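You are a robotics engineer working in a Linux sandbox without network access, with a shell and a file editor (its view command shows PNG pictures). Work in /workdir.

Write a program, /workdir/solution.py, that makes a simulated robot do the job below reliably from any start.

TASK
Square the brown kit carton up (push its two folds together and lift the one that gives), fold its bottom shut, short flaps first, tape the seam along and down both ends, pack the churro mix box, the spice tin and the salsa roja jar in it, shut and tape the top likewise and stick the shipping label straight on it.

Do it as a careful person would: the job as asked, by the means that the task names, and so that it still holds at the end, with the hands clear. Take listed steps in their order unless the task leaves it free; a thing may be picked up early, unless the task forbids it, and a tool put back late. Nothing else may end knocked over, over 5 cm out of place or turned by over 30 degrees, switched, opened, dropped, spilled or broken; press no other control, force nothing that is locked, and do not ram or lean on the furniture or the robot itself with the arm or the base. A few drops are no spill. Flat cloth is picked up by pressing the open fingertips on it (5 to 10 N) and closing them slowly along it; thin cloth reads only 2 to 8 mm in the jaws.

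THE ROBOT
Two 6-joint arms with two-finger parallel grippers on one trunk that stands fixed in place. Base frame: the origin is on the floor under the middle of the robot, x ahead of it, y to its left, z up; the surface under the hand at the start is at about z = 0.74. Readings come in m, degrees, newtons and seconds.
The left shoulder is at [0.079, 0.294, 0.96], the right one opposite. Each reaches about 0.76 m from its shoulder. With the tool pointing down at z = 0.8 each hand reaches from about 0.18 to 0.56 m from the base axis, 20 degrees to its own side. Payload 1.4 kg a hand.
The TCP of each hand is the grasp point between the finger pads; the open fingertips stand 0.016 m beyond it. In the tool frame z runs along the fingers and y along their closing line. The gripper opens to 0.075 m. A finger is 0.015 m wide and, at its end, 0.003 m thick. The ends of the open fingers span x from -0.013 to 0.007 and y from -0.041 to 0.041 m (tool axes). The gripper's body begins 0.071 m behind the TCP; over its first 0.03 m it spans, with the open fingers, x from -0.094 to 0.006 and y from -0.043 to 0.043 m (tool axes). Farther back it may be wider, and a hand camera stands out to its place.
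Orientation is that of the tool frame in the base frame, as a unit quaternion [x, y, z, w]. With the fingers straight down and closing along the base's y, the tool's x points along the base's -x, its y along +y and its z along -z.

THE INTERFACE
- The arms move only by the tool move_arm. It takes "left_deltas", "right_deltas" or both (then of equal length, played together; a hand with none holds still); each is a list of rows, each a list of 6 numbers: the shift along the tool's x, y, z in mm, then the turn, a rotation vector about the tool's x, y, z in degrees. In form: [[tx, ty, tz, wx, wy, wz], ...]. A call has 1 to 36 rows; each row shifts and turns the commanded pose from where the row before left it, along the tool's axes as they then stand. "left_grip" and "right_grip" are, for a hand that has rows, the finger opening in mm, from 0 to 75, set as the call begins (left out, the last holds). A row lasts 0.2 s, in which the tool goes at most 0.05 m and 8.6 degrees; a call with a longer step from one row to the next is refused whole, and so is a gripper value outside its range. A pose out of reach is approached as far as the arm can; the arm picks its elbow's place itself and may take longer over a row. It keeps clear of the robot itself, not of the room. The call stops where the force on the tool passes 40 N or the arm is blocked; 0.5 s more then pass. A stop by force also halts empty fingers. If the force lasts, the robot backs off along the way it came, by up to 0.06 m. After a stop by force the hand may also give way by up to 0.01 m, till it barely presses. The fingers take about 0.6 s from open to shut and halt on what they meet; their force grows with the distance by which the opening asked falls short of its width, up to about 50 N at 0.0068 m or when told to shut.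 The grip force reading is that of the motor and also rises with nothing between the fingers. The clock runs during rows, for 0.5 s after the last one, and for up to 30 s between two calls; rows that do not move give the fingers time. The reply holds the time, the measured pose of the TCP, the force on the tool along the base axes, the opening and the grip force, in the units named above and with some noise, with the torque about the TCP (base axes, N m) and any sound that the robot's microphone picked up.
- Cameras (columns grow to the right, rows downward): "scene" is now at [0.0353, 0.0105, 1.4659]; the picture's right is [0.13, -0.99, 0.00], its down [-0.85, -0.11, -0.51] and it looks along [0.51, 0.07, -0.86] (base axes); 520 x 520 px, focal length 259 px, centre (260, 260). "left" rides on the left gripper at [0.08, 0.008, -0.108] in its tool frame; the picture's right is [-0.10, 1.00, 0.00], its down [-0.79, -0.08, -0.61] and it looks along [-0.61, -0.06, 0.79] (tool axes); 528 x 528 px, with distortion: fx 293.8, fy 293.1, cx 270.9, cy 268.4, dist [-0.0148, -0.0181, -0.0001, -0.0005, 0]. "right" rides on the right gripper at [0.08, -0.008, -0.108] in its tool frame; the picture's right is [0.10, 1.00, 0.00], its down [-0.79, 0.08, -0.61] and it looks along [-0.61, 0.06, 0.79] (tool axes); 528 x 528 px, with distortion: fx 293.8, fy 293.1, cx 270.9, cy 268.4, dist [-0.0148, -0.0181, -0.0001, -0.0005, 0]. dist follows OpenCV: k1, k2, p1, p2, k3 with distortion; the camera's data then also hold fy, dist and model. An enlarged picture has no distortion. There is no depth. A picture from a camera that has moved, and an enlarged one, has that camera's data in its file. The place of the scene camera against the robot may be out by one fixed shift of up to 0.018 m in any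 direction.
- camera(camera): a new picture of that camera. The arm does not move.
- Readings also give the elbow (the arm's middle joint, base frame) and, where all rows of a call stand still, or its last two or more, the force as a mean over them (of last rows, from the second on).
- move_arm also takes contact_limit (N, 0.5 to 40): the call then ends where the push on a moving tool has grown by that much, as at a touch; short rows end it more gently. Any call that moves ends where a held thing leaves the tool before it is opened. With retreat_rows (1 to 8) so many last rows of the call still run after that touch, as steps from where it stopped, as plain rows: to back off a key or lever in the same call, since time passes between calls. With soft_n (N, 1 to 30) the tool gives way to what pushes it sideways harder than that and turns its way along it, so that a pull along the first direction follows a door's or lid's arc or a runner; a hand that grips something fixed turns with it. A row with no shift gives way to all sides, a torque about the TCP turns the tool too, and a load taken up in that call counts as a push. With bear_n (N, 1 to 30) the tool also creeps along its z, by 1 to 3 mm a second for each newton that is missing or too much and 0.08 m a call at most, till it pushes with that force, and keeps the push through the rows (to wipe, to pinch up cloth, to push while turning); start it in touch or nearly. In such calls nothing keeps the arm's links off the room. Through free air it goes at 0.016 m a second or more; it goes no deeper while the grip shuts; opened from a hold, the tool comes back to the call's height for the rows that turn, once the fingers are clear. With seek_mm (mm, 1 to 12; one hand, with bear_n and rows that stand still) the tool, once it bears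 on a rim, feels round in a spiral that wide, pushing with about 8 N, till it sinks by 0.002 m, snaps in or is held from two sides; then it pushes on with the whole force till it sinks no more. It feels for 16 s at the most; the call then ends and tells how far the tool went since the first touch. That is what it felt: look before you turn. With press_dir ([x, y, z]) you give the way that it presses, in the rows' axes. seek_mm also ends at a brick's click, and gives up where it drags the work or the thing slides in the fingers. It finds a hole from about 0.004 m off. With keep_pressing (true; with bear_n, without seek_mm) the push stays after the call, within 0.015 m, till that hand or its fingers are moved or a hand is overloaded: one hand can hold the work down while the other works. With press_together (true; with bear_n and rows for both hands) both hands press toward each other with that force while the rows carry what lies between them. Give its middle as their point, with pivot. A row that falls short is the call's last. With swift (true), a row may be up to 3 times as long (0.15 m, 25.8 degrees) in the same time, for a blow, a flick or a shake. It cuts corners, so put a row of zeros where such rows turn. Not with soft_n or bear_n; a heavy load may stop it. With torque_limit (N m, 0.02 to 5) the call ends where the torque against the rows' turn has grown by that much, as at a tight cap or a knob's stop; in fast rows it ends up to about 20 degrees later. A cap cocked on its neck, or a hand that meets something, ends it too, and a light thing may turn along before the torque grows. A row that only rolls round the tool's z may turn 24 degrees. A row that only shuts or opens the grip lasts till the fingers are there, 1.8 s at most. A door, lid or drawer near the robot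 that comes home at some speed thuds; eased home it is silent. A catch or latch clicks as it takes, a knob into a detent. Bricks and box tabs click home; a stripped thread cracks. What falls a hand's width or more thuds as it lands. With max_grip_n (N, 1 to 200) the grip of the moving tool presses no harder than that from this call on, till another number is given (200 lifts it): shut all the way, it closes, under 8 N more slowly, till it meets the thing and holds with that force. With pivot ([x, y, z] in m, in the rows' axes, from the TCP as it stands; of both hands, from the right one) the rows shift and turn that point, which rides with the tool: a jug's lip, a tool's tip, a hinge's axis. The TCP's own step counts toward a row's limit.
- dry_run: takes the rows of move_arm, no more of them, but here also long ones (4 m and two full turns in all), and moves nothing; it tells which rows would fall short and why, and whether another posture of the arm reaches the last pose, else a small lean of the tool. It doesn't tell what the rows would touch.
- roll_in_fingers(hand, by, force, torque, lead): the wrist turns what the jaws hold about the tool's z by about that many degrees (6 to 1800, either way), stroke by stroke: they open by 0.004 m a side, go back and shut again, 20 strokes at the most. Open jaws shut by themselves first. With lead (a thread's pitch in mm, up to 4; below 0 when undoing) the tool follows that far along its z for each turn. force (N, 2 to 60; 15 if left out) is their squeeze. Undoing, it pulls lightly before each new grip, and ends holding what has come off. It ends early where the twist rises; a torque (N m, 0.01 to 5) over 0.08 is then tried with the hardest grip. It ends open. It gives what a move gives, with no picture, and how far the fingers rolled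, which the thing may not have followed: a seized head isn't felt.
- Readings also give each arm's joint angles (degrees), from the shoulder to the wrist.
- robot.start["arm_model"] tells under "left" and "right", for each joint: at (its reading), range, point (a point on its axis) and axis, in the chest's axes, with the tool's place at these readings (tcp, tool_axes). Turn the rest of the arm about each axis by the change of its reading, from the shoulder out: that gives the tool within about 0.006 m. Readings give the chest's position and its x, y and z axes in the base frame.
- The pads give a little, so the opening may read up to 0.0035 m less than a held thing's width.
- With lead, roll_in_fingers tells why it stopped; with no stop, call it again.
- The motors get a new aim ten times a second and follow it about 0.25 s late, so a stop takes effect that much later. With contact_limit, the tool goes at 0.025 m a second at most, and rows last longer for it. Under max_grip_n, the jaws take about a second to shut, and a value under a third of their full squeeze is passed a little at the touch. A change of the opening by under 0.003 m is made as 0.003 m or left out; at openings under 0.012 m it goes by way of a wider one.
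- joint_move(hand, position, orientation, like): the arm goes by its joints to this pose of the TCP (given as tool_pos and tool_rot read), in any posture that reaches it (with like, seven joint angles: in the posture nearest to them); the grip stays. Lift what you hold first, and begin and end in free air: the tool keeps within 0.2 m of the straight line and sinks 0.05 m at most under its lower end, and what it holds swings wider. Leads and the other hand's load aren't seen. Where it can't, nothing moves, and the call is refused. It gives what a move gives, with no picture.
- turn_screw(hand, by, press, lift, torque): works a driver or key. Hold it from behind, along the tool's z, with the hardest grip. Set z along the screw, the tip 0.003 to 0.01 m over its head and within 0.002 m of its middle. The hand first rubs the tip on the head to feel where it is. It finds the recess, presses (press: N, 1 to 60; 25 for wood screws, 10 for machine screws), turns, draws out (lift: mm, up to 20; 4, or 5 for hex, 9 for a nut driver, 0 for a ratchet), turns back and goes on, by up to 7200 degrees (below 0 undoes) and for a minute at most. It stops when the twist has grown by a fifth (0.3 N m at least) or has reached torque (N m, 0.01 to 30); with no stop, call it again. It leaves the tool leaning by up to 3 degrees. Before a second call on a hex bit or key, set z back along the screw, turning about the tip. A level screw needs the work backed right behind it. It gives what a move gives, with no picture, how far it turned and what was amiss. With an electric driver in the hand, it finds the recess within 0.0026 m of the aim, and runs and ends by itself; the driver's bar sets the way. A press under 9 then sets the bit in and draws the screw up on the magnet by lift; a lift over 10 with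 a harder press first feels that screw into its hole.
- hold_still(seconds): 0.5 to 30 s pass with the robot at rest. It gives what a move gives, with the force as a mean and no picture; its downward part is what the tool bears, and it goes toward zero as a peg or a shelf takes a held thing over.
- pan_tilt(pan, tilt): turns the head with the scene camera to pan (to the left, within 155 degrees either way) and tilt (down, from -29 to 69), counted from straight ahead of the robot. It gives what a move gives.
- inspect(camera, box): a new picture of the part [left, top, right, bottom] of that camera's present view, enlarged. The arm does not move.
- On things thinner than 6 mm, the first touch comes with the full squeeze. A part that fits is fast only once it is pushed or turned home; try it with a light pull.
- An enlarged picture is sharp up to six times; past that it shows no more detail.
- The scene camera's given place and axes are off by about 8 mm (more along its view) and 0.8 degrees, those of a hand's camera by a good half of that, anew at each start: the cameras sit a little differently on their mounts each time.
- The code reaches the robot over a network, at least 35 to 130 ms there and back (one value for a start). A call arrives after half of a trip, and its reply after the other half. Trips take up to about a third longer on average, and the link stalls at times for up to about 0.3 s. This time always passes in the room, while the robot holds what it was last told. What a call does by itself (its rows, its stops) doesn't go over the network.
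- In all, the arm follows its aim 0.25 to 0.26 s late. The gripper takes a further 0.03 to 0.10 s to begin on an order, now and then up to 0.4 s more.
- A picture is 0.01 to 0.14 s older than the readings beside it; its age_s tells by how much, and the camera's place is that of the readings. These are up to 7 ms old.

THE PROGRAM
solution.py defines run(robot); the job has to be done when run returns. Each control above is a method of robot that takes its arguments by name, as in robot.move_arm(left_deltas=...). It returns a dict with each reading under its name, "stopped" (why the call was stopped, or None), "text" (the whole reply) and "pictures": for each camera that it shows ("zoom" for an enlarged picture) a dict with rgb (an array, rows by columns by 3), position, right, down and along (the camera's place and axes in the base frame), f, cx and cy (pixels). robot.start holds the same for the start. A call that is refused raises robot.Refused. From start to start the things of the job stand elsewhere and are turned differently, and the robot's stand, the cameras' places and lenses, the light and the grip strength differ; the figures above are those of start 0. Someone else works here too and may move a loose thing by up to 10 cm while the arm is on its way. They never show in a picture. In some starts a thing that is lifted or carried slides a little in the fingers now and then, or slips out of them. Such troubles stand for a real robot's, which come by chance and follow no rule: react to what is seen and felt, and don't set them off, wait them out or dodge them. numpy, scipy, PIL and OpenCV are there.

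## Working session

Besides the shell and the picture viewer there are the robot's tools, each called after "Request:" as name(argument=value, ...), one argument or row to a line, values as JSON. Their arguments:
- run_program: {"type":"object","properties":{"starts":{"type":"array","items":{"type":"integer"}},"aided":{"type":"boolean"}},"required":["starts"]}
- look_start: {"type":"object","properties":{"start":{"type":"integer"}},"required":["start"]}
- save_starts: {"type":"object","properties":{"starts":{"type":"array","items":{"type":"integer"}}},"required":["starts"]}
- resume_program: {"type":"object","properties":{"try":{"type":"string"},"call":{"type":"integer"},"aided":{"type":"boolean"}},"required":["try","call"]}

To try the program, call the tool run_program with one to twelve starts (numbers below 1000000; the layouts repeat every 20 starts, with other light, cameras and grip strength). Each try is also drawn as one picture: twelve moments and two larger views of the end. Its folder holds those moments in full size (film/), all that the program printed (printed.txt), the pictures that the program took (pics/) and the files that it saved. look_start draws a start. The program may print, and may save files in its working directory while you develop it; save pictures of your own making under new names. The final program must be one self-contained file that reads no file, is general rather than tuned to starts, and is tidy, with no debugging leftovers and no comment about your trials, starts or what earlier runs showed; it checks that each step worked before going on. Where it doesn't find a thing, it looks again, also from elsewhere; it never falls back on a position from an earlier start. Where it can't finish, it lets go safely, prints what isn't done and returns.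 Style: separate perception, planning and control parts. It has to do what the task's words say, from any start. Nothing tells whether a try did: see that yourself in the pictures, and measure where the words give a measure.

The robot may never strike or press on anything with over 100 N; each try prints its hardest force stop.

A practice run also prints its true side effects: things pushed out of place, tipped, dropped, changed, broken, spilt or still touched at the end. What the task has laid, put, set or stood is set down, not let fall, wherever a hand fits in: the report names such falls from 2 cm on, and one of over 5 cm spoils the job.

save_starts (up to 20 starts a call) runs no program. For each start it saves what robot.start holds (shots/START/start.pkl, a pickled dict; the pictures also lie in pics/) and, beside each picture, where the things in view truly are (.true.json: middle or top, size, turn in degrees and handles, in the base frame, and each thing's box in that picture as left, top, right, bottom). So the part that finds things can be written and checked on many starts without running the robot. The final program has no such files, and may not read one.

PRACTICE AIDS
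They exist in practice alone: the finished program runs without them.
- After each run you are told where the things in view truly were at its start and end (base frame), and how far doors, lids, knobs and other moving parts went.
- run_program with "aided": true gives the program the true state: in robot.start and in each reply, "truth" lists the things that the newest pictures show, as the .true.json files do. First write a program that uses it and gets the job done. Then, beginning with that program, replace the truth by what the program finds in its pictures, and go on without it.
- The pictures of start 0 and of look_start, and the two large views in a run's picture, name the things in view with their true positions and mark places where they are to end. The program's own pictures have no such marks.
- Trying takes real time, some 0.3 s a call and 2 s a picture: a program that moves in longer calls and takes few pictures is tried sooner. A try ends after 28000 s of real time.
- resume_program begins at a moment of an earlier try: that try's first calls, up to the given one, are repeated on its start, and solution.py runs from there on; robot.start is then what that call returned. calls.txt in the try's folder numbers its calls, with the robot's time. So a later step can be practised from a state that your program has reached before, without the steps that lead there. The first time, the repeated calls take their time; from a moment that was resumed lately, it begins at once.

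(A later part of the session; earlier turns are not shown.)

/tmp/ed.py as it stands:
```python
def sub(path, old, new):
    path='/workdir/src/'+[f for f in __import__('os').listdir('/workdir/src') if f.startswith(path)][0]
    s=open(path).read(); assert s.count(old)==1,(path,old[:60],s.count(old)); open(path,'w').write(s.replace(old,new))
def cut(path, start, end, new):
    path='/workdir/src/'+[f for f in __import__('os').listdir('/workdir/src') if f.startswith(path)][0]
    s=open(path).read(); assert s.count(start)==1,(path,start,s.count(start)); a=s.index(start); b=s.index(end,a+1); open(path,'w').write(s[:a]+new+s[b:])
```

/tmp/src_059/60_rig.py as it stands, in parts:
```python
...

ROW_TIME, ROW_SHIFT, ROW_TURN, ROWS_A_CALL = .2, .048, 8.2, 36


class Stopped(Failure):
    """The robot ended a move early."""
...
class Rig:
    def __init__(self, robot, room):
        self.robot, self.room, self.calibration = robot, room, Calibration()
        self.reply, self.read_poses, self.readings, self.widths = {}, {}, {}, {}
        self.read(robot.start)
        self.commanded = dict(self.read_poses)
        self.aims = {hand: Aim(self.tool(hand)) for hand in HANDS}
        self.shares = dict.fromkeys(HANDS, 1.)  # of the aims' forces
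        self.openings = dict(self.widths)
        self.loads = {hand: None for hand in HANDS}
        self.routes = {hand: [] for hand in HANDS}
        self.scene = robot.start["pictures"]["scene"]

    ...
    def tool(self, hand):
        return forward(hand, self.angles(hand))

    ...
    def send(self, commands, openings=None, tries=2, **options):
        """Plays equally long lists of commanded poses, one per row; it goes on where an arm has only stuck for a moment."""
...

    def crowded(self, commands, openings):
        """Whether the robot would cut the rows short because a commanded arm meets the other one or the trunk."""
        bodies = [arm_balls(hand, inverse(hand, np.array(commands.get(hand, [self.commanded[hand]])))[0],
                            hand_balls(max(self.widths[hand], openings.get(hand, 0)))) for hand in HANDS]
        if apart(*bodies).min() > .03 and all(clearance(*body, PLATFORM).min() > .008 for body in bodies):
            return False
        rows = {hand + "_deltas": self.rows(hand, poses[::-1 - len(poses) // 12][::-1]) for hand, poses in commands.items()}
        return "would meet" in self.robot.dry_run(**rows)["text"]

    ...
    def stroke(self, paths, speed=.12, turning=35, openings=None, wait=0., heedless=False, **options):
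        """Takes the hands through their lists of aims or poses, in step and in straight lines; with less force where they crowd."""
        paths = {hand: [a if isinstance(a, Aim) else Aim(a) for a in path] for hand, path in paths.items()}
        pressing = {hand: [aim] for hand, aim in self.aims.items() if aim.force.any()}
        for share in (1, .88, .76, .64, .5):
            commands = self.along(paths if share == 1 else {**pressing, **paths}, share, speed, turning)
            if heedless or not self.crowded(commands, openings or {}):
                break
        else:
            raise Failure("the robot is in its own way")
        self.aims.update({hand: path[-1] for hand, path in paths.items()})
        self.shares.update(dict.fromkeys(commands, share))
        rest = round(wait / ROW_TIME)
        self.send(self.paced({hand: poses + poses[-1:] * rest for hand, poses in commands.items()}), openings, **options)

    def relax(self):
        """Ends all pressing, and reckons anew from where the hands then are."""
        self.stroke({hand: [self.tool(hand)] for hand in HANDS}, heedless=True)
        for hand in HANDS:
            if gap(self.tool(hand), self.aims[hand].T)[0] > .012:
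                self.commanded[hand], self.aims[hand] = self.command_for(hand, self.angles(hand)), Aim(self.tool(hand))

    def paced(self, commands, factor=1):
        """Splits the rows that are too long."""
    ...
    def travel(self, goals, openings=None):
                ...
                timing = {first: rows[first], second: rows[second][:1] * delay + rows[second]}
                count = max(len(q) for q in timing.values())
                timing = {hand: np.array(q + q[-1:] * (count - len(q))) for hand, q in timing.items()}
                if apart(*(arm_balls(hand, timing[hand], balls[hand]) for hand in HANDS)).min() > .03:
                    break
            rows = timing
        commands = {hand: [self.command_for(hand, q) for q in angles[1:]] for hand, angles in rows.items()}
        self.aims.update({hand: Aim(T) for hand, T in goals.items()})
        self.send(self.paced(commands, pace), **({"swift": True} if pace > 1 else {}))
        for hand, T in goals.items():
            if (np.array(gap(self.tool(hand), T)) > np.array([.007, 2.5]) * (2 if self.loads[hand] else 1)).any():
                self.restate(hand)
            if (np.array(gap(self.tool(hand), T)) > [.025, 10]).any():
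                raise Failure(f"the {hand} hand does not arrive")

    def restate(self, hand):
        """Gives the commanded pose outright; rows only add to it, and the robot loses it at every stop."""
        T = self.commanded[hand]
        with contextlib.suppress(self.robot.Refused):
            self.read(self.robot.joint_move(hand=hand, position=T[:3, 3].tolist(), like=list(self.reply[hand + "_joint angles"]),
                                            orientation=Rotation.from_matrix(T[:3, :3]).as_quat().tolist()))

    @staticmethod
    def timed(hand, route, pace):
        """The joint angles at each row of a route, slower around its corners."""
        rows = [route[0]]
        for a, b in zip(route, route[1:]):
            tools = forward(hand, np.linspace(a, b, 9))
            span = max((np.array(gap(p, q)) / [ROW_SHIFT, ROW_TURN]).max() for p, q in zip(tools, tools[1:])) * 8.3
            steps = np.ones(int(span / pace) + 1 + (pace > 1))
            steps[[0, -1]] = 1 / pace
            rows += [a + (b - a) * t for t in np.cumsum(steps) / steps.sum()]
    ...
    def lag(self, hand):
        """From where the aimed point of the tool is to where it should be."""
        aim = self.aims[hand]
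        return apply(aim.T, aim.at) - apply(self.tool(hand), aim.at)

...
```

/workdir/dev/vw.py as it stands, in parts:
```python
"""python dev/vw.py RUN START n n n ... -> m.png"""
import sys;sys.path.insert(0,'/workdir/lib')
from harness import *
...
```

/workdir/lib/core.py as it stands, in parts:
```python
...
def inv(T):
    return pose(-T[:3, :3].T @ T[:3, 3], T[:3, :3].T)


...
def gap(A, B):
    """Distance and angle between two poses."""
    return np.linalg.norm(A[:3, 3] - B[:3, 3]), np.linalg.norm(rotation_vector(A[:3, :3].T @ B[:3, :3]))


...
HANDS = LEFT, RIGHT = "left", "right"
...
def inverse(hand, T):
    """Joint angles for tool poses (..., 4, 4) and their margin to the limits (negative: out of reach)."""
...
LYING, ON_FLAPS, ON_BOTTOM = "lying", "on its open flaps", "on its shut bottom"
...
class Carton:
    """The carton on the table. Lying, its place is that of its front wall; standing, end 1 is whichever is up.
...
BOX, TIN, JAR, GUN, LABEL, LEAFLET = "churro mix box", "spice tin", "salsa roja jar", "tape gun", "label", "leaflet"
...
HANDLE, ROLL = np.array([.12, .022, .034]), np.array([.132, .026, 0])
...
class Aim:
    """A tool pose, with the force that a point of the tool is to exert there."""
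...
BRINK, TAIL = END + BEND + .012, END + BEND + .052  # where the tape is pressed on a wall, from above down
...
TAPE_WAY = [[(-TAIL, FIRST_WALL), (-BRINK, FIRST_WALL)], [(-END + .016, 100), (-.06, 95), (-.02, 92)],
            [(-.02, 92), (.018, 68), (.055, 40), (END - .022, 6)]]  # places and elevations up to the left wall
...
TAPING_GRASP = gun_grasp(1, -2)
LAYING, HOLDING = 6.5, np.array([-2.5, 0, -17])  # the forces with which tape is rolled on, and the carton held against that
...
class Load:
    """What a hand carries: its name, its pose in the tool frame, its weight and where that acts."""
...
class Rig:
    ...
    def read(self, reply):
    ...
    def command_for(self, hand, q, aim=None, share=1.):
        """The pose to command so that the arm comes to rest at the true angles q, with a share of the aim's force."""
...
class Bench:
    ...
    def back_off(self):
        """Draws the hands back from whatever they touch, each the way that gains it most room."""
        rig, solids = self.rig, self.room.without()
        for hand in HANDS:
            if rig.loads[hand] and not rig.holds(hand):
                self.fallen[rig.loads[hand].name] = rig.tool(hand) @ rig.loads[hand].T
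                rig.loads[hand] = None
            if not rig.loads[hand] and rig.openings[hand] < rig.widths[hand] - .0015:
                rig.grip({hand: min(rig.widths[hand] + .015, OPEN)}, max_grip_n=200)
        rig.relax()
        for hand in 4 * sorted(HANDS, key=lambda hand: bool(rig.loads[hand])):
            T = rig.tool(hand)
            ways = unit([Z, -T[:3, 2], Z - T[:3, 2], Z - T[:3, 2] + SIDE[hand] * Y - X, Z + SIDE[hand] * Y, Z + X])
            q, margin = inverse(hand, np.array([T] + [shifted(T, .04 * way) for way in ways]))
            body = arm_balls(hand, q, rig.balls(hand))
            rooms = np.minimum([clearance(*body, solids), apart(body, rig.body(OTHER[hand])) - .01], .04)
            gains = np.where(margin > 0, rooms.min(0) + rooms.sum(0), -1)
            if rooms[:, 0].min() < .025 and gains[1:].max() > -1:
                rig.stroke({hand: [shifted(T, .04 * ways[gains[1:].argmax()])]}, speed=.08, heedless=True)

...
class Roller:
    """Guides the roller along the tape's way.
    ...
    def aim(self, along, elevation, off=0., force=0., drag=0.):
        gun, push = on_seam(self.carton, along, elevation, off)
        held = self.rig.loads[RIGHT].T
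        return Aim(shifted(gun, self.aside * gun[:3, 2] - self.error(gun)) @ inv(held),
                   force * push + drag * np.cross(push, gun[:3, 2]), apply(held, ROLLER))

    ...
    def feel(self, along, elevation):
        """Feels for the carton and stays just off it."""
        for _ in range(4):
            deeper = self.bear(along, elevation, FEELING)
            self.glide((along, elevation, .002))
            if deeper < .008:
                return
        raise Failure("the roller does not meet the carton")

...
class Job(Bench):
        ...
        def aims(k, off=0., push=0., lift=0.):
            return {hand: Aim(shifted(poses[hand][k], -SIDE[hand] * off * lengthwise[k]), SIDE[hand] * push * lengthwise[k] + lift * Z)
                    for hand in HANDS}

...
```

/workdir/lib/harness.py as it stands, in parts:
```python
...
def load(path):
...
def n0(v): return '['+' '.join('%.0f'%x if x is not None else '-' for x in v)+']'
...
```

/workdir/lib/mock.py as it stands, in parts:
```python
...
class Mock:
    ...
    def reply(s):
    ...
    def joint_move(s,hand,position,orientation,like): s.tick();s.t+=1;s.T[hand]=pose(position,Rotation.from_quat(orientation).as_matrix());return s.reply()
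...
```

```bash
cd /workdir; grep -n "TAPE_WAY\|^CUTTING\|^BRINK\|^BEND\|LAYING =\|TAPING_GRASP =" src/*.py | head; cat > /tmp/off.py <<'E'
import sys,glob,pickle;sys.path.insert(0,'/workdir/lib')
from harness import *
for f in sorted(glob.glob('/workdir/runs/05[79]_start*/ck_1.pkl'))+['/workdir/runs/062_start31/ck_0.pkl']:
    b,n,t=pickle.load(open(f,'rb'));rig=b.rig
    rig.loads[RIGHT]=Load(GUN,inv(TAPING_GRASP),4.5,ROLL);out=[]
    for st in (ON_FLAPS,ON_BOTTOM):
        c=Carton((.445,-.14,-88),st,short=90,long=90);r=Roller.__new__(Roller);r.rig=rig;r.carton=c;r.errors=np.zeros(6);r.aside=0
        w,a,s=TAPE_WAY
        for p,force in ((a[0],0),(w[0],0),(w[0],LAYING),(s[0],0),(s[-1],0),((BRINK,40),0),((BRINK,40),LAYING)):
            A=r.aim(*p,.01*(force==0),force);C=rig.command_for(RIGHT,inverse(RIGHT,A.T)[0],A);out.append(gap(C,A.T)[0]*1e3)
    blocked=open(f.replace(f.split('/')[-1],'log.txt')).read().count('was blocked')
    print(f.split('/')[-2],n0(out[:7]),n0(out[7:]),blocked)
E
python /tmp/off.py; grep -c joint_move runs/059_start*/calls.txt
```

```text
src/54_carton.py:404:BEND = np.pi / 2 * ROLLER_RADIUS  # the roller's way round an edge
src/54_carton.py:405:BRINK, TAIL = END + BEND + .012, END + BEND + .052  # where the tape is pressed on a wall, from above down
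src/54_carton.py:407:TAPE_WAY = [[(-TAIL, FIRST_WALL), (-BRINK, FIRST_WALL)], [(-END + .016, 100), (-.06, 95), (-.02, 92)],
src/54_carton.py:409:CUTTING = [(TAIL + .015, 40, .008), (TAIL + .015, 65, .02), (TAIL + .015, 65, .05)]
src/54_carton.py:410:TAPING_GRASP = gun_grasp(1, -2)
src/54_carton.py:452:    guns = [on_seam(turned, *step)[0] for turned in cartons for step in (*sum(TAPE_WAY, []), *CUTTING)]
src/80_job.py:425:        wall, first_half, second_half = TAPE_WAY
057_start1 [62 53 49 58 32 33 41] [61 50 45 57 31 32 39] 0
057_start10 [71 61 56 68 41 43 43] [69 57 51 66 40 42 39] 9
057_start13 [58 49 48 54 31 32 38] [57 46 45 53 30 31 35] 0
057_start14 [57 48 46 54 30 31 41] [56 45 43 53 29 30 38] 0
057_start16 [41 34 34 37 18 19 45] [40 31 32 36 17 18 45] 0
057_start17 [53 44 45 49 25 26 38] [51 41 42 48 24 25 37] 0
057_start2 [50 41 45 47 27 28 38] [48 37 42 46 27 28 36] 0
057_start4 [48 41 39 45 24 25 41] [47 37 36 43 23 23 39] 0
057_start5 [47 38 43 44 24 24 34] [46 35 40 43 23 23 33] 0
057_start6 [46 39 38 42 25 26 41] [45 36 36 41 24 24 40] 0
057_start8 [51 43 42 47 24 26 41] [50 40 39 46 23 24 39] 0
057_start9 [54 45 44 51 29 30 40] [53 41 41 50 28 29 38] 0
059_start10 [71 61 56 68 42 43 43] [70 57 51 66 41 42 39] 6
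059_start13 [58 49 49 54 31 32 38] [56 46 45 52 30 31 35] 0
059_start14 [56 47 45 53 29 31 41] [55 44 42 52 29 30 39] 0
059_start16 [41 34 33 37 18 19 45] [40 31 31 36 17 18 45] 0
059_start20 [40 33 38 37 18 19 38] [39 29 36 36 18 18 37] 0
059_start27 [49 41 38 46 25 27 44] [48 37 35 45 25 26 42] 0
059_start31 [81 70 60 77 48 50 52] [79 65 55 75 46 48 47] 8
059_start5 [47 38 43 44 24 24 34] [46 35 41 43 23 24 33] 0
059_start6 [46 39 38 42 25 26 42] [45 36 36 41 24 24 40] 0
059_start8 [51 43 42 47 24 26 41] [50 40 39 46 23 24 39] 0
059_start9 [55 45 44 51 29 30 40] [53 42 41 50 28 29 38] 0
062_start31 [81 71 61 77 48 50 52] [79 65 55 75 47 48 48] 22
runs/059_start10/calls.txt:8
runs/059_start13/calls.txt:1
runs/059_start14/calls.txt:1
runs/059_start16/calls.txt:0
runs/059_start20/calls.txt:3
runs/059_start23/calls.txt:0
runs/059_start27/calls.txt:1
runs/059_start31/calls.txt:0
runs/059_start5/calls.txt:2
runs/059_start6/calls.txt:5
runs/059_start8/calls.txt:1
runs/059_start9/calls.txt:3
```

```bash
cd /workdir; for s in 8 9 14 16 27 13 10; do echo == $s; grep -E "come|glide" runs/059_start$s/trace.txt | grep -v "feel/glide" | sed -E 's/^([0-9]+) [0-9]+s ([^ ]*).*( R[^ ]* lag\[[^]]*\]).*/\1 \2\3/' | awk '{n=split($2,a,"/"); printf "%s %s%s,%s,%s ", $1,substr(a[n-1],1,1),$4,$5,$6} END {print ""}' | sed 's/lag//g' | cut -c1-700; done
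```

```text
== 8
193 c[2,2,4] 195 g[1,1,6] 198 g[2,3,2] 203 g[-1,1,1] 214 g[2,2,3] 220 g[1,-2,-2] 225 g[-0,1,5] 228 g[2,0,3] 399 c[1,2,4] 401 g[-1,1,3] 404 g[2,4,0] 409 g[0,3,4] 420 g[2,0,6] 426 g[3,-3,-0] 431 g[-0,1,6] 434 g[1,2,4] 
== 9
167 c[1,3,5] 169 g[0,3,4] 172 g[-0,3,1] 177 g[-1,-0,1] 188 g[2,1,6] 192 g[0,0,1] 197 g[-0,0,6] 200 g[1,2,3] 364 c[2,4,6] 366 g[0,4,4] 369 g[-1,1,1] 374 g[-0,2,0] 385 g[0,5,4] 390 g[-1,-0,-2] 395 g[6,-1,9] 399 g[13,-1,5] 
== 14
179 c[-0,1,2] 181 g[-1,0,2] 184 g[1,3,1] 189 g[-2,1,1] 200 g[1,0,2] 206 g[1,-4,-2] 214 g[-0,-2,4] 217 g[0,-1,3] 406 c[0,1,4] 408 g[1,2,2] 411 g[-1,-3,-3] 416 g[-1,-1,-1] 427 g[0,0,2] 432 g[1,-3,-2] 437 g[1,-0,3] 440 g[2,2,4] 
== 16
171 c[-2,1,2] 173 g[-2,2,4] 176 g[-1,2,0] 181 g[-2,2,-1] 192 g[-0,1,2] 196 g[-1,-1,-3] 201 g[-1,0,4] 204 g[-0,2,3] 364 c[1,2,5] 366 g[0,2,3] 369 g[-0,2,1] 374 g[-1,3,1] 385 g[-1,2,4] 389 g[1,-1,-3] 394 g[-0,1,5] 397 g[-1,2,5] 
== 27
161 c[2,0,4] 163 g[1,2,4] 166 g[2,3,1] 171 g[-1,2,3] 182 g[0,1,3] 188 g[-1,-4,-2] 196 g[0,-1,5] 199 g[-1,0,3] 362 c[1,-1,2] 364 g[-0,2,3] 367 g[0,1,1] 372 g[-1,2,2] 383 g[-0,-0,4] 388 g[0,-4,-2] 396 g[6,-7,6] 399 g[13,-4,6] 
== 13
199 c[2,-1,-0] 201 g[0,-0,2] 204 g[1,1,-0] 209 g[-2,-0,-1] 220 g[6,-1,3] 226 g[1,-3,-3] 234 g[-2,-0,4] 237 g[1,0,4] 415 c[2,1,1] 417 g[-0,1,2] 420 g[0,2,0] 425 g[-1,0,-0] 436 g[1,-0,3] 442 g[1,-4,-1] 448 g[2,-1,4] 451 g[4,-1,3] 
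== 10
214 c[0,0,0] 269 c[0,0,0] 321 c[1,0,2] 324 g[-0,6,7] 324 g[-0,6,7] 327 g[4,8,11] 332 g[0,6,8] 344 g[2,6,9] 350 g[1,4,7] 357 g[0,8,10] 360 g[2,9,8] 579 c[-1,1,1] 582 g[2,6,7] 582 g[2,6,7] 585 g[3,11,10] 590 g[5,10,10] 591 g[3,9,11] 596 g[5,11,9] 597 g[1,8,10] 602 g[1,8,10] 614 g[4,6,9] 620 g[5,5,6] 
```

```bash
cd /workdir; cat src/30_vision.py
```

```text
# ======================================================================================
# Perception: pictures, colours and model fitting
# ======================================================================================

def ramp(value, zero, one):
    return np.clip((value - zero) / (one - zero), 0, 1)


def sample(image, uv):
    """Picture values at points (..., 2), interpolated."""
    flat = (uv.reshape(-1, 2) - .5).astype(np.float32)
    flat = np.concatenate([flat, np.zeros((-len(flat) % 256, 2), np.float32)]).reshape(-1, 256, 2)
    values = cv2.remap(image, flat, None, cv2.INTER_LINEAR)
    return values.reshape((-1,) + image.shape[2:])[:uv.size // 2].reshape(uv.shape[:-1] + image.shape[2:])


def closed(paint):
    """Paints over print and other fine marks."""
    return cv2.morphologyEx(paint, cv2.MORPH_CLOSE, cv2.getStructuringElement(cv2.MORPH_ELLIPSE, (11, 11)))


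def rounded(paint):
    """Fills the holes and bays that glare leaves in each patch."""
    filled = np.zeros(paint.shape, np.uint8)
    for outline in cv2.findContours((paint > .5).astype(np.uint8), cv2.RETR_EXTERNAL, cv2.CHAIN_APPROX_SIMPLE)[0]:
        cv2.fillConvexPoly(filled, cv2.convexHull(outline), 1)
    return np.maximum(paint, cv2.erode(filled, np.ones((3, 3), np.uint8)))


def grown(paint, faint):
    """Adds the faint patches that touch a painted one."""
    labels = cv2.connectedComponents((np.maximum(paint, faint) > .5).astype(np.uint8))[1]
    return np.maximum(paint, faint * np.isin(labels, labels[paint > .9]))


def picture_pose(picture):
    return pose(picture["position"], frame(picture["along"], np.array(picture["right"])))


class View:
    """A picture with its camera's pose, its colour channels and the parts that the robot hides."""

    def __init__(self, camera, picture, T):
        self.camera, self.T, self.rgb = camera, T, picture["rgb"]
        self.K = np.array([[picture["f"], 0, picture["cx"]], [0, picture.get("fy", picture["f"]), picture["cy"]],
                           [0, 0, 1.]])
        self.dist = np.array(picture.get("dist", np.zeros(5)), float)
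        log = np.log(cv2.GaussianBlur(self.rgb.astype(np.float32), (0, 0), .8) + 4)
        self.light, self.green, self.blue = log[..., 1], log[..., 1] - log[..., 0], log[..., 2] - log[..., 1]
        self.clear = np.ones(self.light.shape, np.float32)
        self.paints = {}

    def project(self, points):
        p = (points - self.T[:3, 3]) @ self.T[:3, :3]
        n = p[..., :2] / np.maximum(p[..., 2:], 1e-3)
        r = np.minimum((n * n).sum(-1, keepdims=True), 2.2)
        return n * (1 + self.dist[0] * r + self.dist[1] * r * r) * np.diag(self.K)[:2] + self.K[:2, 2]

    def rays(self, uv):
        n = cv2.undistortPoints(np.array(uv, float).reshape(-1, 1, 2), self.K, self.dist).reshape(-1, 2)
        return np.c_[n, np.ones(len(n))] @ self.T[:3, :3].T

    def distance(self, points):
        return np.linalg.norm(points - self.T[:3, 3], axis=-1)

    def hide(self, middles, radii):
        """Marks what lies behind these balls as unseen."""
        depth = (middles - self.T[:3, 3]) @ self.T[:3, 2]
        for uv, d, r in zip(self.project(middles), depth, radii):
            if d > r + .01 and np.abs(uv).max() < 3000:
                cv2.circle(self.clear, tuple(int(c) for c in uv), int(self.K[0, 0] * (r + .004) / d) + 3, 0, -1)

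    def paint(self, colour):
        """How far each pixel has the named colour, from 0 to 1."""
        if colour not in self.paints:
            self.paints[colour] = self.mix(colour).astype(np.float32)
        return self.paints[colour]

    def mix(self, colour):
        green, blue = self.green, self.blue
        if colour == "brown":
            return ramp(green, -.08, -.16) * ramp(green, -.6, -.5) * ramp(blue, -.14, -.22) * ramp(blue, -.75, -.6)
        if colour == "wood":
            return self.paint("brown") * ramp(green, -.17, -.23)
        if colour == "orange":
            return ramp(green, -.45, -.65) * ramp(blue, -.6, -.9)
        if colour == "red":
            return ramp(green, -.55, -.85) * ramp(blue, -.75, -.5)
        if colour == "crimson":
            return closed(ramp(green - .8 * blue, -.2, -.45) * ramp(green, -.4, -.6))
        if colour == "tape":
            return ramp(blue, -.6, -.75)
        if colour == "warm":
            return closed(np.maximum(ramp(green, -.43, -.7), ramp(blue, -.54, -.8)))
        if colour == "warm lump":
            return rounded(grown(self.paint("warm"), closed(ramp(green, -.39, -.47))))
        if colour == "teal":
            return rounded(closed(ramp(green, -.1, .3)))
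        brown = self.paint("brown") * self.clear
        level = np.median(self.light[brown > .9]) if (brown > .9).any() else 4.5
        if colour == "white":
            raw = ramp(self.light - level, -.3, .7) * ramp(green + blue, -.6, -.4)
            return cv2.morphologyEx(raw, cv2.MORPH_CLOSE, np.ones((9, 9)))
        hue = cv2.GaussianBlur(self.hue(), (0, 0), 1.5)
        wood = np.percentile(hue[brown > .9], 25) if (brown > .9).any() else 0
        return brown * ramp(hue - wood, .02, .06)

    def hue(self):
        return self.green - .7 * self.blue

    def look(self, colour, points):
        """The paint at these points and whether they are seen."""
        uv = self.project(points)
        return sample(self.paint(colour), uv), sample(self.clear, uv)

    def channels(self, colour):
        """The channels in which the edges of a thing of this colour show, scaled alike."""
        if colour != "card":
            return self.paint(colour)[..., None].repeat(2, -1) * 1.5
        if "edges" not in self.paints:
            self.paints["edges"] = np.dstack([self.light / .25, self.hue() / .09, self.blue / .2])
        return self.paints["edges"]


def nearest_hits(origin, targets, faces):
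    """How far along each ray (1 is its target) the first rectangle is met."""
    corner, u, v = faces[:, 0], faces[:, 1] - faces[:, 0], faces[:, 3] - faces[:, 0]
    normal, d = np.cross(u, v), targets - origin
    t = ((corner - origin) * normal).sum(-1) / (d @ normal.T + 1e-15)
    p = origin + t[..., None] * d[:, None] - corner
    a, b = (p * u).sum(-1) / (u * u).sum(-1), (p * v).sum(-1) / (v * v).sum(-1)
    return np.where((np.abs(a - .5) <= .5) & (np.abs(b - .5) <= .5) & (t > 0), t, np.inf).min(1)


def surface_points(faces):
    """Points all over the faces, out to just short of their edges."""
    spacing = np.sqrt(np.linalg.norm(np.cross(faces[:, 1] - faces[:, 0], faces[:, 3] - faces[:, 0]), axis=1).sum() / 100)
    points = []
    for corner, b, _, d in faces:
        u, v = (np.linspace(.002, n - .002, 2 + int(n / spacing))[:, None] * unit(side)
                for side in (b - corner, d - corner) for n in [np.linalg.norm(side)])
        points.append((corner + u[:, None] + v).reshape(-1, 3))
    return np.concatenate(points)


def edge_points(faces):
    return np.linspace(faces, np.roll(faces, 1, 1), 12, endpoint=False).reshape(-1, 3)


class Edges:
    """The places in a view at which the edges of a model were found."""

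    def __init__(self, view, faces, colour, reach):
        self.view = view
        corners = faces.reshape(-1, 3)
        first = np.arange(len(corners))
        second, behind = first // 4 * 4 + (first + 1) % 4, first // 4 * 4 + (first + 3) % 4
        spacing = .014 if colour == "card" else .008
        counts = np.maximum(1, np.linalg.norm(corners[second] - corners, axis=1) / spacing).astype(int)
        self.first, self.second = first.repeat(counts), second.repeat(counts)
        self.share = np.concatenate([(np.arange(n) + .5) / n for n in counts])[:, None]
        points = self.points(faces)
        along = unit(corners[self.second] - corners[self.first])
        inward = unit(corners[behind] - corners).repeat(counts, 0)
        uv = view.project(points)
        tangent = unit(view.project(points + .001 * along) - uv + 1e-9)
        self.normal = tangent[:, ::-1] * [1, -1]
        depth = ((view.project(points + .001 * inward) - uv) * self.normal).sum(1)
        self.normal *= -np.sign(depth)[:, None]
        scale = view.K[0, 0] / view.distance(points)
        eye = view.T[:3, 3]
        usable = np.abs(depth) > .00025 * scale
        usable &= (1 - nearest_hits(eye, points + .002 * inward, faces)) * view.distance(points) < .002
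        outside = eye + view.rays(uv + self.normal * .003 * scale[:, None])
        beyond = nearest_hits(eye, outside, faces)
        if colour == "card":
            flush = np.abs(unit(outside - eye) * np.minimum(beyond, 9)[:, None] * np.linalg.norm(outside - eye, axis=1)[:, None]
                           + eye - points)
            usable &= (flush * np.abs(np.cross(along, inward))).sum(1) > .001
        else:
            usable &= np.isinf(beyond)
        self.found, strength = self.search(uv, tangent, colour, reach * np.maximum(scale, 500))
        usable &= strength >= 0
        self.expected = usable.sum()
        keep = usable & (strength > .12)
        for name in ("first", "second", "share", "normal", "found"):
            setattr(self, name, getattr(self, name)[keep])
        self.scale = np.minimum(scale[keep], 1000) / scale[keep]

    def points(self, faces):
        corners = faces.reshape(-1, 3)
        return corners[self.first] * (1 - self.share) + corners[self.second] * self.share

    def search(self, uv, tangent, colour, reach):
        """Along each normal, the step away from the face's own colour; its strength is -1 where unseen."""
        span = int(min(reach.max(), 30)) + 4
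        steps = np.arange(-span, span + 1.)
        line = uv[:, None] + steps[:, None] * self.normal[:, None]
        profile = np.mean([sample(self.view.channels(colour), line + k * tangent[:, None]) for k in (-2, 0, 2)], 0)
        slope = np.zeros(line.shape[:2])
        slope[:, 1:-1] = np.linalg.norm(profile[:, 2:] - profile[:, :-2], axis=-1) / 2
        own = sample(self.view.paint("brown" if colour == "card" else colour), line - 3 * self.normal[:, None])
        peak = (slope >= np.roll(slope, 1, 1)) & (slope >= np.roll(slope, -1, 1)) & (own > .6)
        if colour == "card":
            inner = np.median([np.roll(profile, k, 1) for k in (5, 7, 9)], 0)
            change = np.linalg.norm(np.roll(profile, -1, 1) - inner, axis=-1)
            peak &= change > np.linalg.norm(np.roll(profile, 2, 1) - inner, axis=-1) + .2
        clear = sample(self.view.clear, line)
        near = np.abs(steps) <= reach[:, None]
        score = np.minimum(slope, .4) * peak * near * clear * np.exp(-(steps / reach[:, None]) ** 2)
        rows, k = np.arange(len(uv)), np.clip(score.argmax(1), 1, 2 * span - 1)
        before, at, after = slope[rows, k - 1], slope[rows, k], slope[rows, k + 1]
        offset = steps[k] + np.clip((before - after) / (2 * (before - 2 * at + after) - 1e-9), -.5, .5)
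        strength = np.where(clear[:, span - 3:span + 4].min(1) > .5, at * (score[rows, k] > 0), -1)
        return uv + offset[:, None] * self.normal, strength

    def misfit(self, faces):
        """About the millimetres by which each place lies off the model's edge."""
        return ((self.view.project(self.points(faces)) - self.found) * self.normal).sum(1) * self.scale


def fit_edges(views, model, colour, start, spread, reaches=(.012, .007, .004)):
    """Fits model(values) -> faces to the views; gives the values, the share of edges met and their count."""
    values, spread = np.array(start, float), np.array(spread, float)
    for reach in reaches:
        edges = [Edges(view, model(values), colour, reach) for view in views]

        def misfit(v):
            faces = model(v)
            return np.concatenate([e.misfit(faces) for e in edges] + [(v - start) / spread])

        values = least_squares(misfit, values, x_scale=spread, loss="cauchy", f_scale=250 * reach, max_nfev=12).x
    met = (np.abs(misfit(values)[:-len(values)]) < 2).sum()
    return values, met / max(1, sum(e.expected for e in edges)), met


def coverage(probes, colour, places):
    """For each place (x, y, yaw): how well the probes (view, points, whether the colour is wanted), set there, agree."""
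    c, s = cos(places[:, 2:]), sin(places[:, 2:])
    hit, seen = 0, 0
    for view, points, wanted in probes:
        world = np.stack([places[:, :1] + c * points[:, 0] - s * points[:, 1],
                          places[:, 1:2] + s * points[:, 0] + c * points[:, 1], 0 * c + points[:, 2]], -1)
        paint, clear = view.look(colour, world)
        hit, seen = hit + (np.where(wanted, paint, 1 - paint) * clear).sum(1), seen + clear.sum(1)
    doubt = .2 * max(len(points) for _, points, _ in probes)
    return (hit + doubt / 2) / (seen + doubt)


def all_over(views, faces):
    """Probes for the whole surface of a model."""
    points = surface_points(faces)
    return [(view, points, True) for view in views]


def around_outline(view, faces, place, depths):
    """A probe on both sides of the outline of a model that stands at the place."""
    eye = view.T[:3, 3]
    starts, ends = faces.reshape(-1, 3), np.roll(faces, -1, 1).reshape(-1, 3)
    counts = np.maximum(1, np.linalg.norm(ends - starts, axis=1) / .022).astype(int)
    share = np.concatenate([(np.arange(n) + .5) / n for n in counts])[:, None]
    along = (ends - starts).repeat(counts, 0)
    points = starts.repeat(counts, 0) + share * along
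    across = unit(np.cross(points - eye, along))
    on_outline = np.not_equal(*(np.isfinite(nearest_hits(eye, points + side * .005 * across, faces)) for side in (-1, 1)))
    points = np.concatenate([(points + side * depth * across)[on_outline] for depth in depths for side in (-1, 1)])
    return view, apply(inv(planar(*place, 0)), points), np.isfinite(nearest_hits(eye, points, faces))


def search_place(probes, colour, start, spread, rounds=5, count=250):
    """The place near start at which the probes agree best with the colour."""
    random = np.random.default_rng(0)
    best, spread = np.array(start, float), np.array(spread, float)
    for _ in range(rounds):
        places = np.vstack([best, best + random.uniform(-1, 1, (count, 3)) * spread])
        scores = coverage(probes, colour, places)
        best, spread = places[scores.argmax()], spread * .45
    return best, scores.max()


GRID_STEP = .005
GRID = np.stack(np.meshgrid(np.arange(.15, 1., GRID_STEP), np.arange(-1., .65, GRID_STEP), [0.], indexing="ij"), -1)[:, :, 0]


def colour_map(views, colour, height):
    """The colour's share over the room's plan, at this height."""
    looks = [view.look(colour, GRID + height * Z) for view in views]
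    return sum(paint * clear for paint, clear in looks) / (sum(clear for _, clear in looks) + .01)


def peaks(plan, size, count):
    """Where patches of about this size stand out most."""
    n = round(size / GRID_STEP) // 2 * 2 + 1
    score = cv2.blur(plan, (n, n)) - cv2.blur(plan, (3 * n, 3 * n))
    found = []
    for _ in range(count):
        i, j = np.unravel_index(score.argmax(), score.shape)
        if score[i, j] > .08:
            found.append(GRID[i, j, :2])
        cv2.circle(score, (int(j), int(i)), n, -1, -1)
    return found
```

```bash
cd /workdir; cat src/35_find.py; cat /tmp/v1.py; cat dev/vw.py
```

```text
# ======================================================================================
# Perception: finding the things
# ======================================================================================

COLOURS = {BOX: "teal", TIN: "warm lump", JAR: "warm lump", GUN: "crimson", LABEL: "white"}
TELLTALES = {BOX: ("teal", .06), TIN: ("orange", .055), JAR: ("red", .04), GUN: ("orange", .1), LABEL: ("white", .08)}


def thing_faces(name, place, lie=FLAT_LIE):
    return apply(resting(name, *place) @ lie, SHAPES[name][0])


def flat_carton_faces(place):
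    return Carton(place, corner=FLAT).faces()


def fit_thing(views, name, guess, spread, lie=FLAT_LIE):
    """The place (x, y, yaw) of a thing near a guess, and how well it fits, from 0 to 1."""
    colour = COLOURS[name]
    place, covered = search_place(all_over(views, thing_faces(name, (0, 0, 0), lie)), colour, guess, spread)
    place, share, count = fit_edges(views, lambda v: thing_faces(name, v, lie), colour, place, (.01, .01, 10), (.008, .004))
    return place, share * min(1, count / 12) * ramp(covered, .5, .8)


def find_thing(views, name, allowed, lie=FLAT_LIE):
    """Looks for a thing wherever allowed(x, y) holds."""
    telltale, size = TELLTALES[name]
    middle = apply(lie, ROLL * (name == GUN))
    plan = colour_map(views, telltale, SHAPES[name][1] + middle[2]) * allowed(GRID[..., 0], GRID[..., 1])
    best = None, 0
    for x, y in peaks(plan, size, 3):
        if name == GUN:
            guesses = np.array([(x, y, yaw) - rot(Z, yaw) @ middle * [1, 1, 0] for yaw in range(-180, 180, 20)])
            handle = all_over(views, thing_faces(GUN, (0, 0, 0), lie)[:6])
            guess, spread = guesses[coverage(handle, "red", guesses).argmax()], (.03, .03, 15)
        else:
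            guess, spread = (x, y, -90), (.02, .02, 0 if name == JAR and not quarters_rolled(lie) else 90)
        best = max(best, fit_thing(views, name, guess, spread, lie), key=lambda found: found[1])
    return best


def find_hub(view, gun):
    """How far the hub of the gun with about this pose lies off, across the line of sight, and how well it fits."""
    disc = apply(gun, drum(HUB_RADIUS, 0, HUB, 24)[24:])
    across = frame(apply(gun, HUB) - view.T[:3, 3], X)[:, :2].T
    rings = apply(gun, [HUB + share * HUB_RADIUS * heading(a) for share in (.5, .85, 1.25) for a in range(0, 360, 15)])
    shifts = np.array(list(itertools.product(np.arange(-.036, .037, .003), repeat=2)))
    paint, clear = view.look("red", rings + (shifts @ across)[:, None])
    start = shifts[((2 * paint - 1) * clear * np.repeat([1, 1, -1], 24)).sum(1).argmax()]
    middle = apply(gun, HUB)
    values, share, count = fit_edges([view], lambda v: middle + (disc - middle) * v[2] + v[:2] @ across, "red",
                                     [*start, 1], (.01, .01, .01), (.006, .004))
    return values[:2], across, share * min(1, count / 12)


def find_label_shift(view, label):
    """How far the label with about this pose lies off in a view from close by, and how well it fits."""
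    shift, share, count = fit_edges([view], lambda v: apply(label, SHAPES[LABEL][0]) + v, "white", np.zeros(3),
                                    (.006, .006, .008), (.012, .008, .004))
    return shift, share * min(1, count / 12)


def play(carton):
    """The angles of the carton that may differ from what is believed, and by about how much."""
    if carton.corner == FLAT:
        return {}
    if carton.stance == LYING or carton.long.min() > 45:
        return dict(corner=7 if carton.loose else 1.5)
    return dict(corner=4 if carton.loose else 1.5, short=10 if carton.short.min() > 15 else 2, long=2)


def taped_share(views, carton):
    """How much of the seam on the carton's top is seen to be covered by tape."""
    if carton.stance == LYING or carton.long.min() < 80:
        return 0.
    seam = apply(carton.lid, list(itertools.product(np.linspace(-.1, .1, 11), (-.012, 0, .012), [BOARD])))
    paint, clear = np.concatenate([view.look("tape", seam) for view in views], 1)
    return paint @ clear / (clear.sum() + 3)


def fit_carton(views, guess, spread):
    """The carton near a guess and how well it fits."""
    free = play(guess)
    sizes = [np.size(getattr(guess, name)) for name in free]

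    def model(values):
        parts = np.split(values[3:], np.cumsum(sizes)[:-1])
        return guess.but(place=values[:3], **{name: part.squeeze()[()] for name, part in zip(free, parts)})

    values = np.concatenate([guess.place] + [np.ravel(getattr(guess, name)) for name in free])
    stages = [((.012, .03, .06), spread)] if spread[0] > .03 else []
    for depths, spread in stages + [((.004, .01, .02), np.minimum(spread, (.025, .025, 10)))]:
        probes = [around_outline(view, model(values).faces(), values[:3], depths) for view in views]
        values[:3], covered = search_place(probes, "card", values[:3], spread, 4, 300)
    values, share, count = fit_edges(views, lambda v: model(v).faces(), "card", values,
                                     np.r_[.01, .01, 4, np.repeat(list(free.values()), sizes)], (.009, .006, .004))
    carton = guess.but(place=values[:3], corner=model(values).corner)
    return carton, (share * min(1, count / 60) + .3 * taped_share(views, carton)) * ramp(covered, .55, .7)


def find_flat_carton(views):
    plan = colour_map(views, "card", TABLE + .01) * (GRID[..., 1] < .2)
    fits = [fit_carton(views, Carton((x, y + .075, -90), corner=FLAT), (.08, .08, 50)) for x, y in peaks(plan, .25, 2)]
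    return max(fits, key=lambda found: found[1], default=(None, 0))


def find_table(views):
    """The table top's front, left and right edge."""
    wood = colour_map(views, "wood", TABLE) > .5
    rows, columns = np.flatnonzero(wood.sum(1) > .3 / GRID_STEP), np.flatnonzero(wood.sum(0) > .15 / GRID_STEP)
    if not len(rows) or not len(columns):
        raise Failure("the table is not to be seen")
    return GRID[rows[0], 0, 0], GRID[0, columns[-1], 1], GRID[0, columns[0], 1]


def find_leaflet(views, behind):
    """The place of the foot of the leaflet that leans behind the given point; x runs along the foot."""
    xs, half = np.linspace(-1, 1, 25), LEAFLET_SIZE[0] / 2
    sheet = [(x * (half - .005), h * sin(LEAFLET_LEAN), TABLE + h * cos(LEAFLET_LEAN)) for x in xs for h in (.006, .015, .03)]
    table = [(x * half, -d, TABLE) for x in xs for d in (.006, .018)]
    table += [(side * (half + d), y, TABLE) for side in (-1, 1) for d in (.01, .025, .04) for y in (0, .01, .02)]
    wanted = np.arange(len(sheet) + len(table)) < len(sheet)
    probes = [(view, np.array(sheet + table), wanted) for view in views]
    return search_place(probes, "white", (behind[0] + .3, behind[1], -90), (.17, .25, 30), 6, 1500)


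def on_table(table):
    front, left, right = table
    return lambda x, y: (x > front - .02) & (x < front + .55) & (y > right) & (y < left + .02)


def whereabouts(name, carton, table):
    """Where a thing is looked for at first: the tape gun right of the carton, the rest left of it."""
    front, left, right = table
    return on_table((front, carton[1], right) if name == GUN else (front, left, carton[1] - .1))
import sys;sys.path.insert(0,'/workdir/lib')
from harness import *
def V(r,s,ns): return [get_view(f'/workdir/runs/{r:03d}_start{s}/view_{n:03d}.pkl') for n in ns]
def tp(v):
    g=v.truth['red tape gun'];return np.array([*g['handles'][0][:2],g['yaw']])
if __name__=='__main__':
  for r,s,ns in ((59,5,[605]),(59,5,[607,608,609]),(59,5,[611]),(59,5,[613]),(59,6,[207,208,209]),(59,6,[210]),(59,6,[213]),(59,6,[207,208,209,213])):
    vs=V(r,s,ns);t=tp(vs[0])
    place,covered=search_place(all_over(vs,thing_faces(GUN,(0,0,0))),'crimson',t,(.012,.012,8))
    p,share,count=fit_edges(vs,lambda v:thing_faces(GUN,v),'crimson',place,(.01,.01,10),(.008,.004))
    print(s,ns,'cov %.2f share %.2f n %d'%(covered,share,count),n0((p-t)*[1e3,1e3,1]))
    for lie in [FLAT_LIE]+fallen_lies(GUN):
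        p,f=find_thing(vs,GUN,lambda x,y:x>0,lie);print('    ',None if p is None else n0((p-t)*[1e3,1e3,1]),'%.2f'%f,end='')
    print()
"""python dev/vw.py RUN START n n n ... -> m.png"""
import sys;sys.path.insert(0,'/workdir/lib')
from harness import *
ims=[]
for a in sys.argv[1:]:
    r,s,n=a.split(':');v=get_view(f'/workdir/runs/{int(r):03d}_start{s}/view_{int(n):03d}.pkl');im=cv2.resize(v.rgb[...,::-1],(400,400));cv2.putText(im,a,(4,16),0,.5,(0,255,255),1);ims.append(im)
c=min(len(ims),3 if len(ims)!=4 else 2)
while len(ims)%c: ims.append(ims[0]*0)
cv2.imwrite('/workdir/m.png',np.vstack([np.hstack(ims[i:i+c]) for i in range(0,len(ims),c)]))
```

```bash
cd /workdir; cat /tmp/ed.py; python - <<'E'
exec(open('/tmp/ed.py').read())
sub('60','''ROW_TIME, ROW_SHIFT, ROW_TURN, ROWS_A_CALL = .2, .048, 8.2, 36
''','''ROW_TIME, ROW_SHIFT, ROW_TURN, ROWS_A_CALL = .2, .048, 8.2, 36
SAGGING = .061  # an arm that ends its rows much farther than this below its command counts as blocked
''')
sub('60','''    def crowded(self, commands, openings):''','''    def sags(self, hand, T):
        return self.loads[hand] and gap(self.command_for(hand, inverse(hand, T)[0]), T)[0] > SAGGING

    def drive(self, commands, openings=None, **options):
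        """Plays the commands as rows, but goes by the joints where an arm comes to hover with a load that makes it sag."""
        for hand, poses in list(commands.items()):
            if not self.aims[hand].force.any() and self.sags(hand, self.aims[hand].T):
                first = max([k + 1 for k, T in enumerate(poses[:-1]) if not self.sags(hand, T)], default=0)
                if first:
                    self.send({hand: poses[:first]}, **options)
                for T in commands.pop(hand)[first:]:
                    if not self.restate(hand, T):
                        self.send(self.paced({hand: [T]}))
        if commands:
            self.send(commands, openings, **options)

    def crowded(self, commands, openings):''')
sub('60','''        self.send(self.paced({hand: poses + poses[-1:] * rest for hand, poses in commands.items()}), openings, **options)''',
'''        self.drive(self.paced({hand: poses + poses[-1:] * rest for hand, poses in commands.items()}), openings, **options)''')
sub('60','''        self.send(self.paced(commands, pace), **({"swift": True} if pace > 1 else {}))''','''        self.drive(self.paced(commands, pace), **({"swift": True} if pace > 1 else {}))''')
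sub('60','''                self.restate(hand)
            if (np''','''                self.restate(hand, self.commanded[hand])
            if (np''')
cut('60','''    def restate(self, hand):''','''    @staticmethod
    def timed''','''    def restate(self, hand, T):
        """Gives the commanded pose outright, if the robot takes it; rows only add to it, and it is lost at every stop."""
        try:
            self.read(self.robot.joint_move(hand=hand, position=T[:3, 3].tolist(), like=list(self.reply[hand + "_joint angles"]),
                                            orientation=Rotation.from_matrix(T[:3, :3]).as_quat().tolist()))
        except self.robot.Refused:
            return False
        self.commanded[hand] = T
        if self.reply["stopped"]:
            self.halt()
        return True

''')
sub('60','''                self.aims = {hand: Aim(self.tool(hand)) for hand in HANDS}
                raise Stopped(stop)
''','''                self.halt()

    def halt(self):
        self.commanded, self.aims = dict(self.read_poses), {hand: Aim(self.tool(hand)) for hand in HANDS}
        raise Stopped(self.reply["stopped"])
''')
sub('75','''        """Feels for the carton and stays just off it."""
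''','''        """Feels for the carton and stays just off it."""
        if np.linalg.norm(self.rig.lag(RIGHT)) > .009:
            self.rig.restate(RIGHT, self.rig.commanded[RIGHT])
''')
sub('70','''        rig.relax()
''','''        with contextlib.suppress(Stopped):
            rig.relax()
''')
E
sed -n '/def restate/,/def timed/p' src/60_rig.py; grep -n "restate" src/*.py lib/harness.py lib/mock.py; python dev/vw.py 59:5:605 59:5:608 59:5:609 59:5:611 59:5:613 59:6:209 59:6:210 59:6:213 59:6:215; python /tmp/v1.py
```

```text
def sub(path, old, new):
    path='/workdir/src/'+[f for f in __import__('os').listdir('/workdir/src') if f.startswith(path)][0]
    s=open(path).read(); assert s.count(old)==1,(path,old[:60],s.count(old)); open(path,'w').write(s.replace(old,new))
def cut(path, start, end, new):
    path='/workdir/src/'+[f for f in __import__('os').listdir('/workdir/src') if f.startswith(path)][0]
    s=open(path).read(); assert s.count(start)==1,(path,start,s.count(start)); a=s.index(start); b=s.index(end,a+1); open(path,'w').write(s[:a]+new+s[b:])
    def restate(self, hand, T):
        """Gives the commanded pose outright, if the robot takes it; rows only add to it, and it is lost at every stop."""
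        try:
            self.read(self.robot.joint_move(hand=hand, position=T[:3, 3].tolist(), like=list(self.reply[hand + "_joint angles"]),
                                            orientation=Rotation.from_matrix(T[:3, :3]).as_quat().tolist()))
        except self.robot.Refused:
            return False
        self.commanded[hand] = T
        if self.reply["stopped"]:
            self.halt()
        return True

    @staticmethod
    def timed(hand, route, pace):
src/60_rig.py:113:                    if not self.restate(hand, T):
src/60_rig.py:226:                self.restate(hand, self.commanded[hand])
src/60_rig.py:230:    def restate(self, hand, T):
src/75_roller.py:82:            self.rig.restate(RIGHT, self.rig.commanded[RIGHT])
5 [605] cov 0.60 share 0.68 n 40 [3 4 0]
     [-17 352 -122] 0.01     [20 36 -1] 0.59     None 0.00     None 0.00
5 [607, 608, 609] cov 0.87 share 0.93 n 102 [-6 1 0]
     None 0.00     None 0.00     None 0.00     None 0.00
5 [611] cov 0.88 share 0.86 n 36 [2 -7 0]
     None 0.00     None 0.00     None 0.00     None 0.00
5 [613] cov 0.82 share 1.00 n 16 [-14 -1 -4]
     None 0.00     None 0.00     None 0.00     None 0.00
6 [207, 208, 209] cov 0.79 share 0.79 n 88 [-2 4 0]
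     None 0.00     None 0.00     [14 41 19] 0.12     [25 41 8] 0.05
6 [210] cov 0.75 share 0.77 n 43 [-2 5 0]
     None 0.00     None 0.00     [14 40 19] 0.11     [17 25 8] 0.07
6 [213] cov 0.86 share 0.96 n 51 [-5 -1 1]
     [134 214 -215] 0.83     [65 174 -151] 0.34     None 0.00     None 0.00
6 [207, 208, 209, 213] cov 0.82 share 0.78 n 123 [-4 1 0]
     None 0.00     [28 63 -2] 0.05     [31 74 19] 0.02     None 0.00
```

View /workdir/m.png

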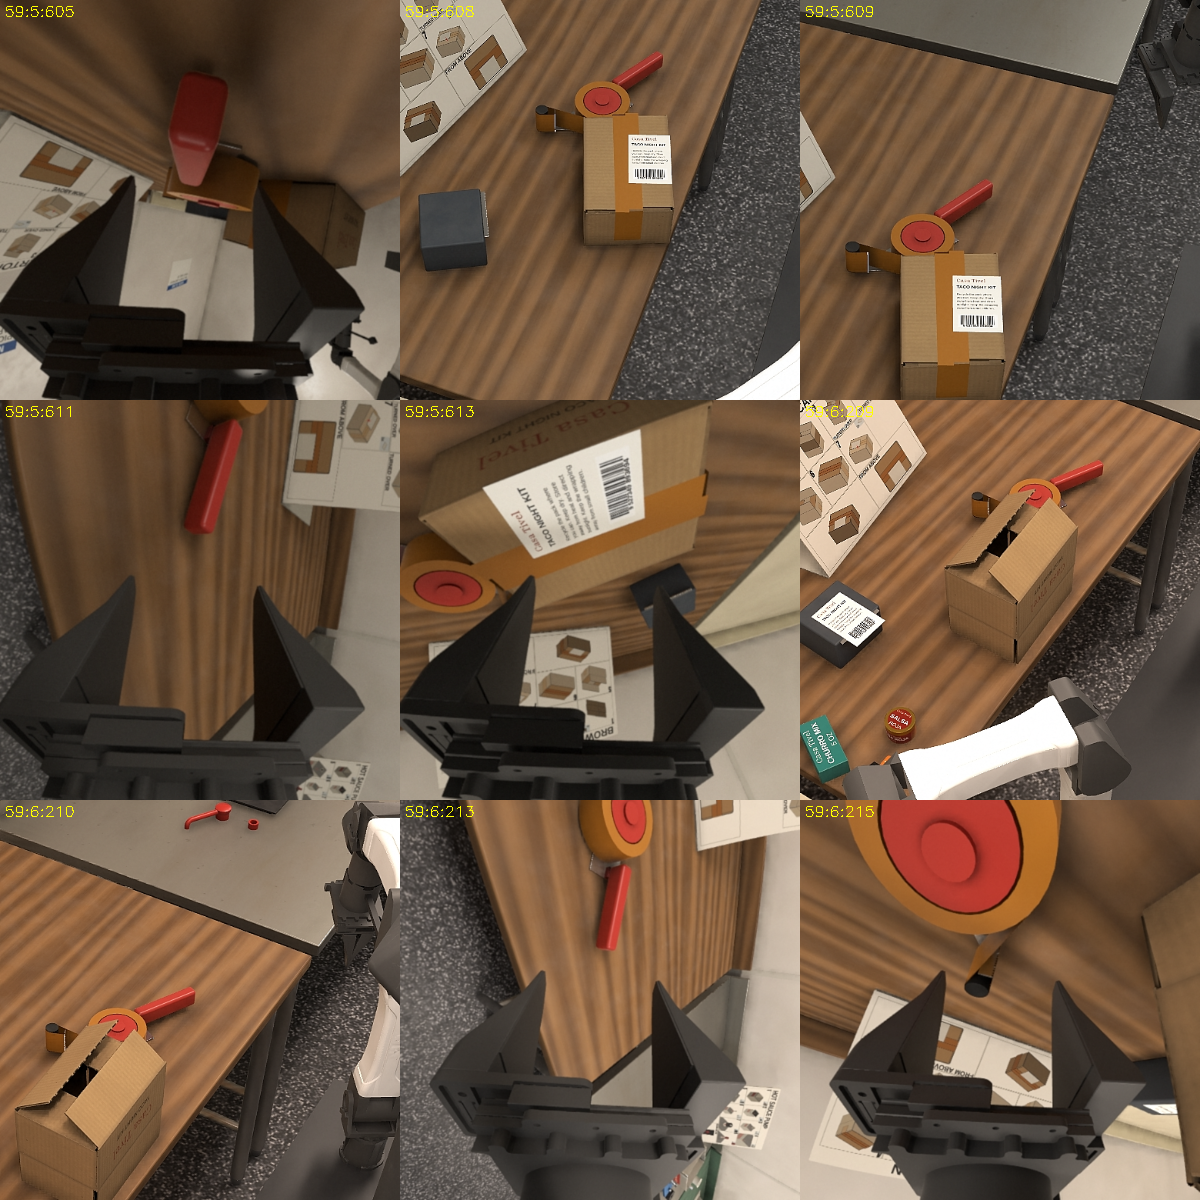

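```bash
cd /workdir; ls runs/057_start14/view_3[2-5]*.pkl | tr '\n' ' '; python dev/vw.py 57:14:328 57:14:329 57:14:332 57:14:336 57:14:348 57:14:340 2>&1 | tail -1
```

```text
runs/057_start14/view_326.pkl runs/057_start14/view_327.pkl runs/057_start14/view_328.pkl runs/057_start14/view_329.pkl runs/057_start14/view_332.pkl runs/057_start14/view_334.pkl runs/057_start14/view_336.pkl runs/057_start14/view_340.pkl runs/057_start14/view_342.pkl runs/057_start14/view_344.pkl runs/057_start14/view_348.pkl runs/057_start14/view_350.pkl runs/057_start14/view_351.pkl runs/057_start14/view_352.pkl runs/057_start14/view_354.pkl runs/057_start14/view_356.pkl runs/057_start14/view_358.pkl 
```

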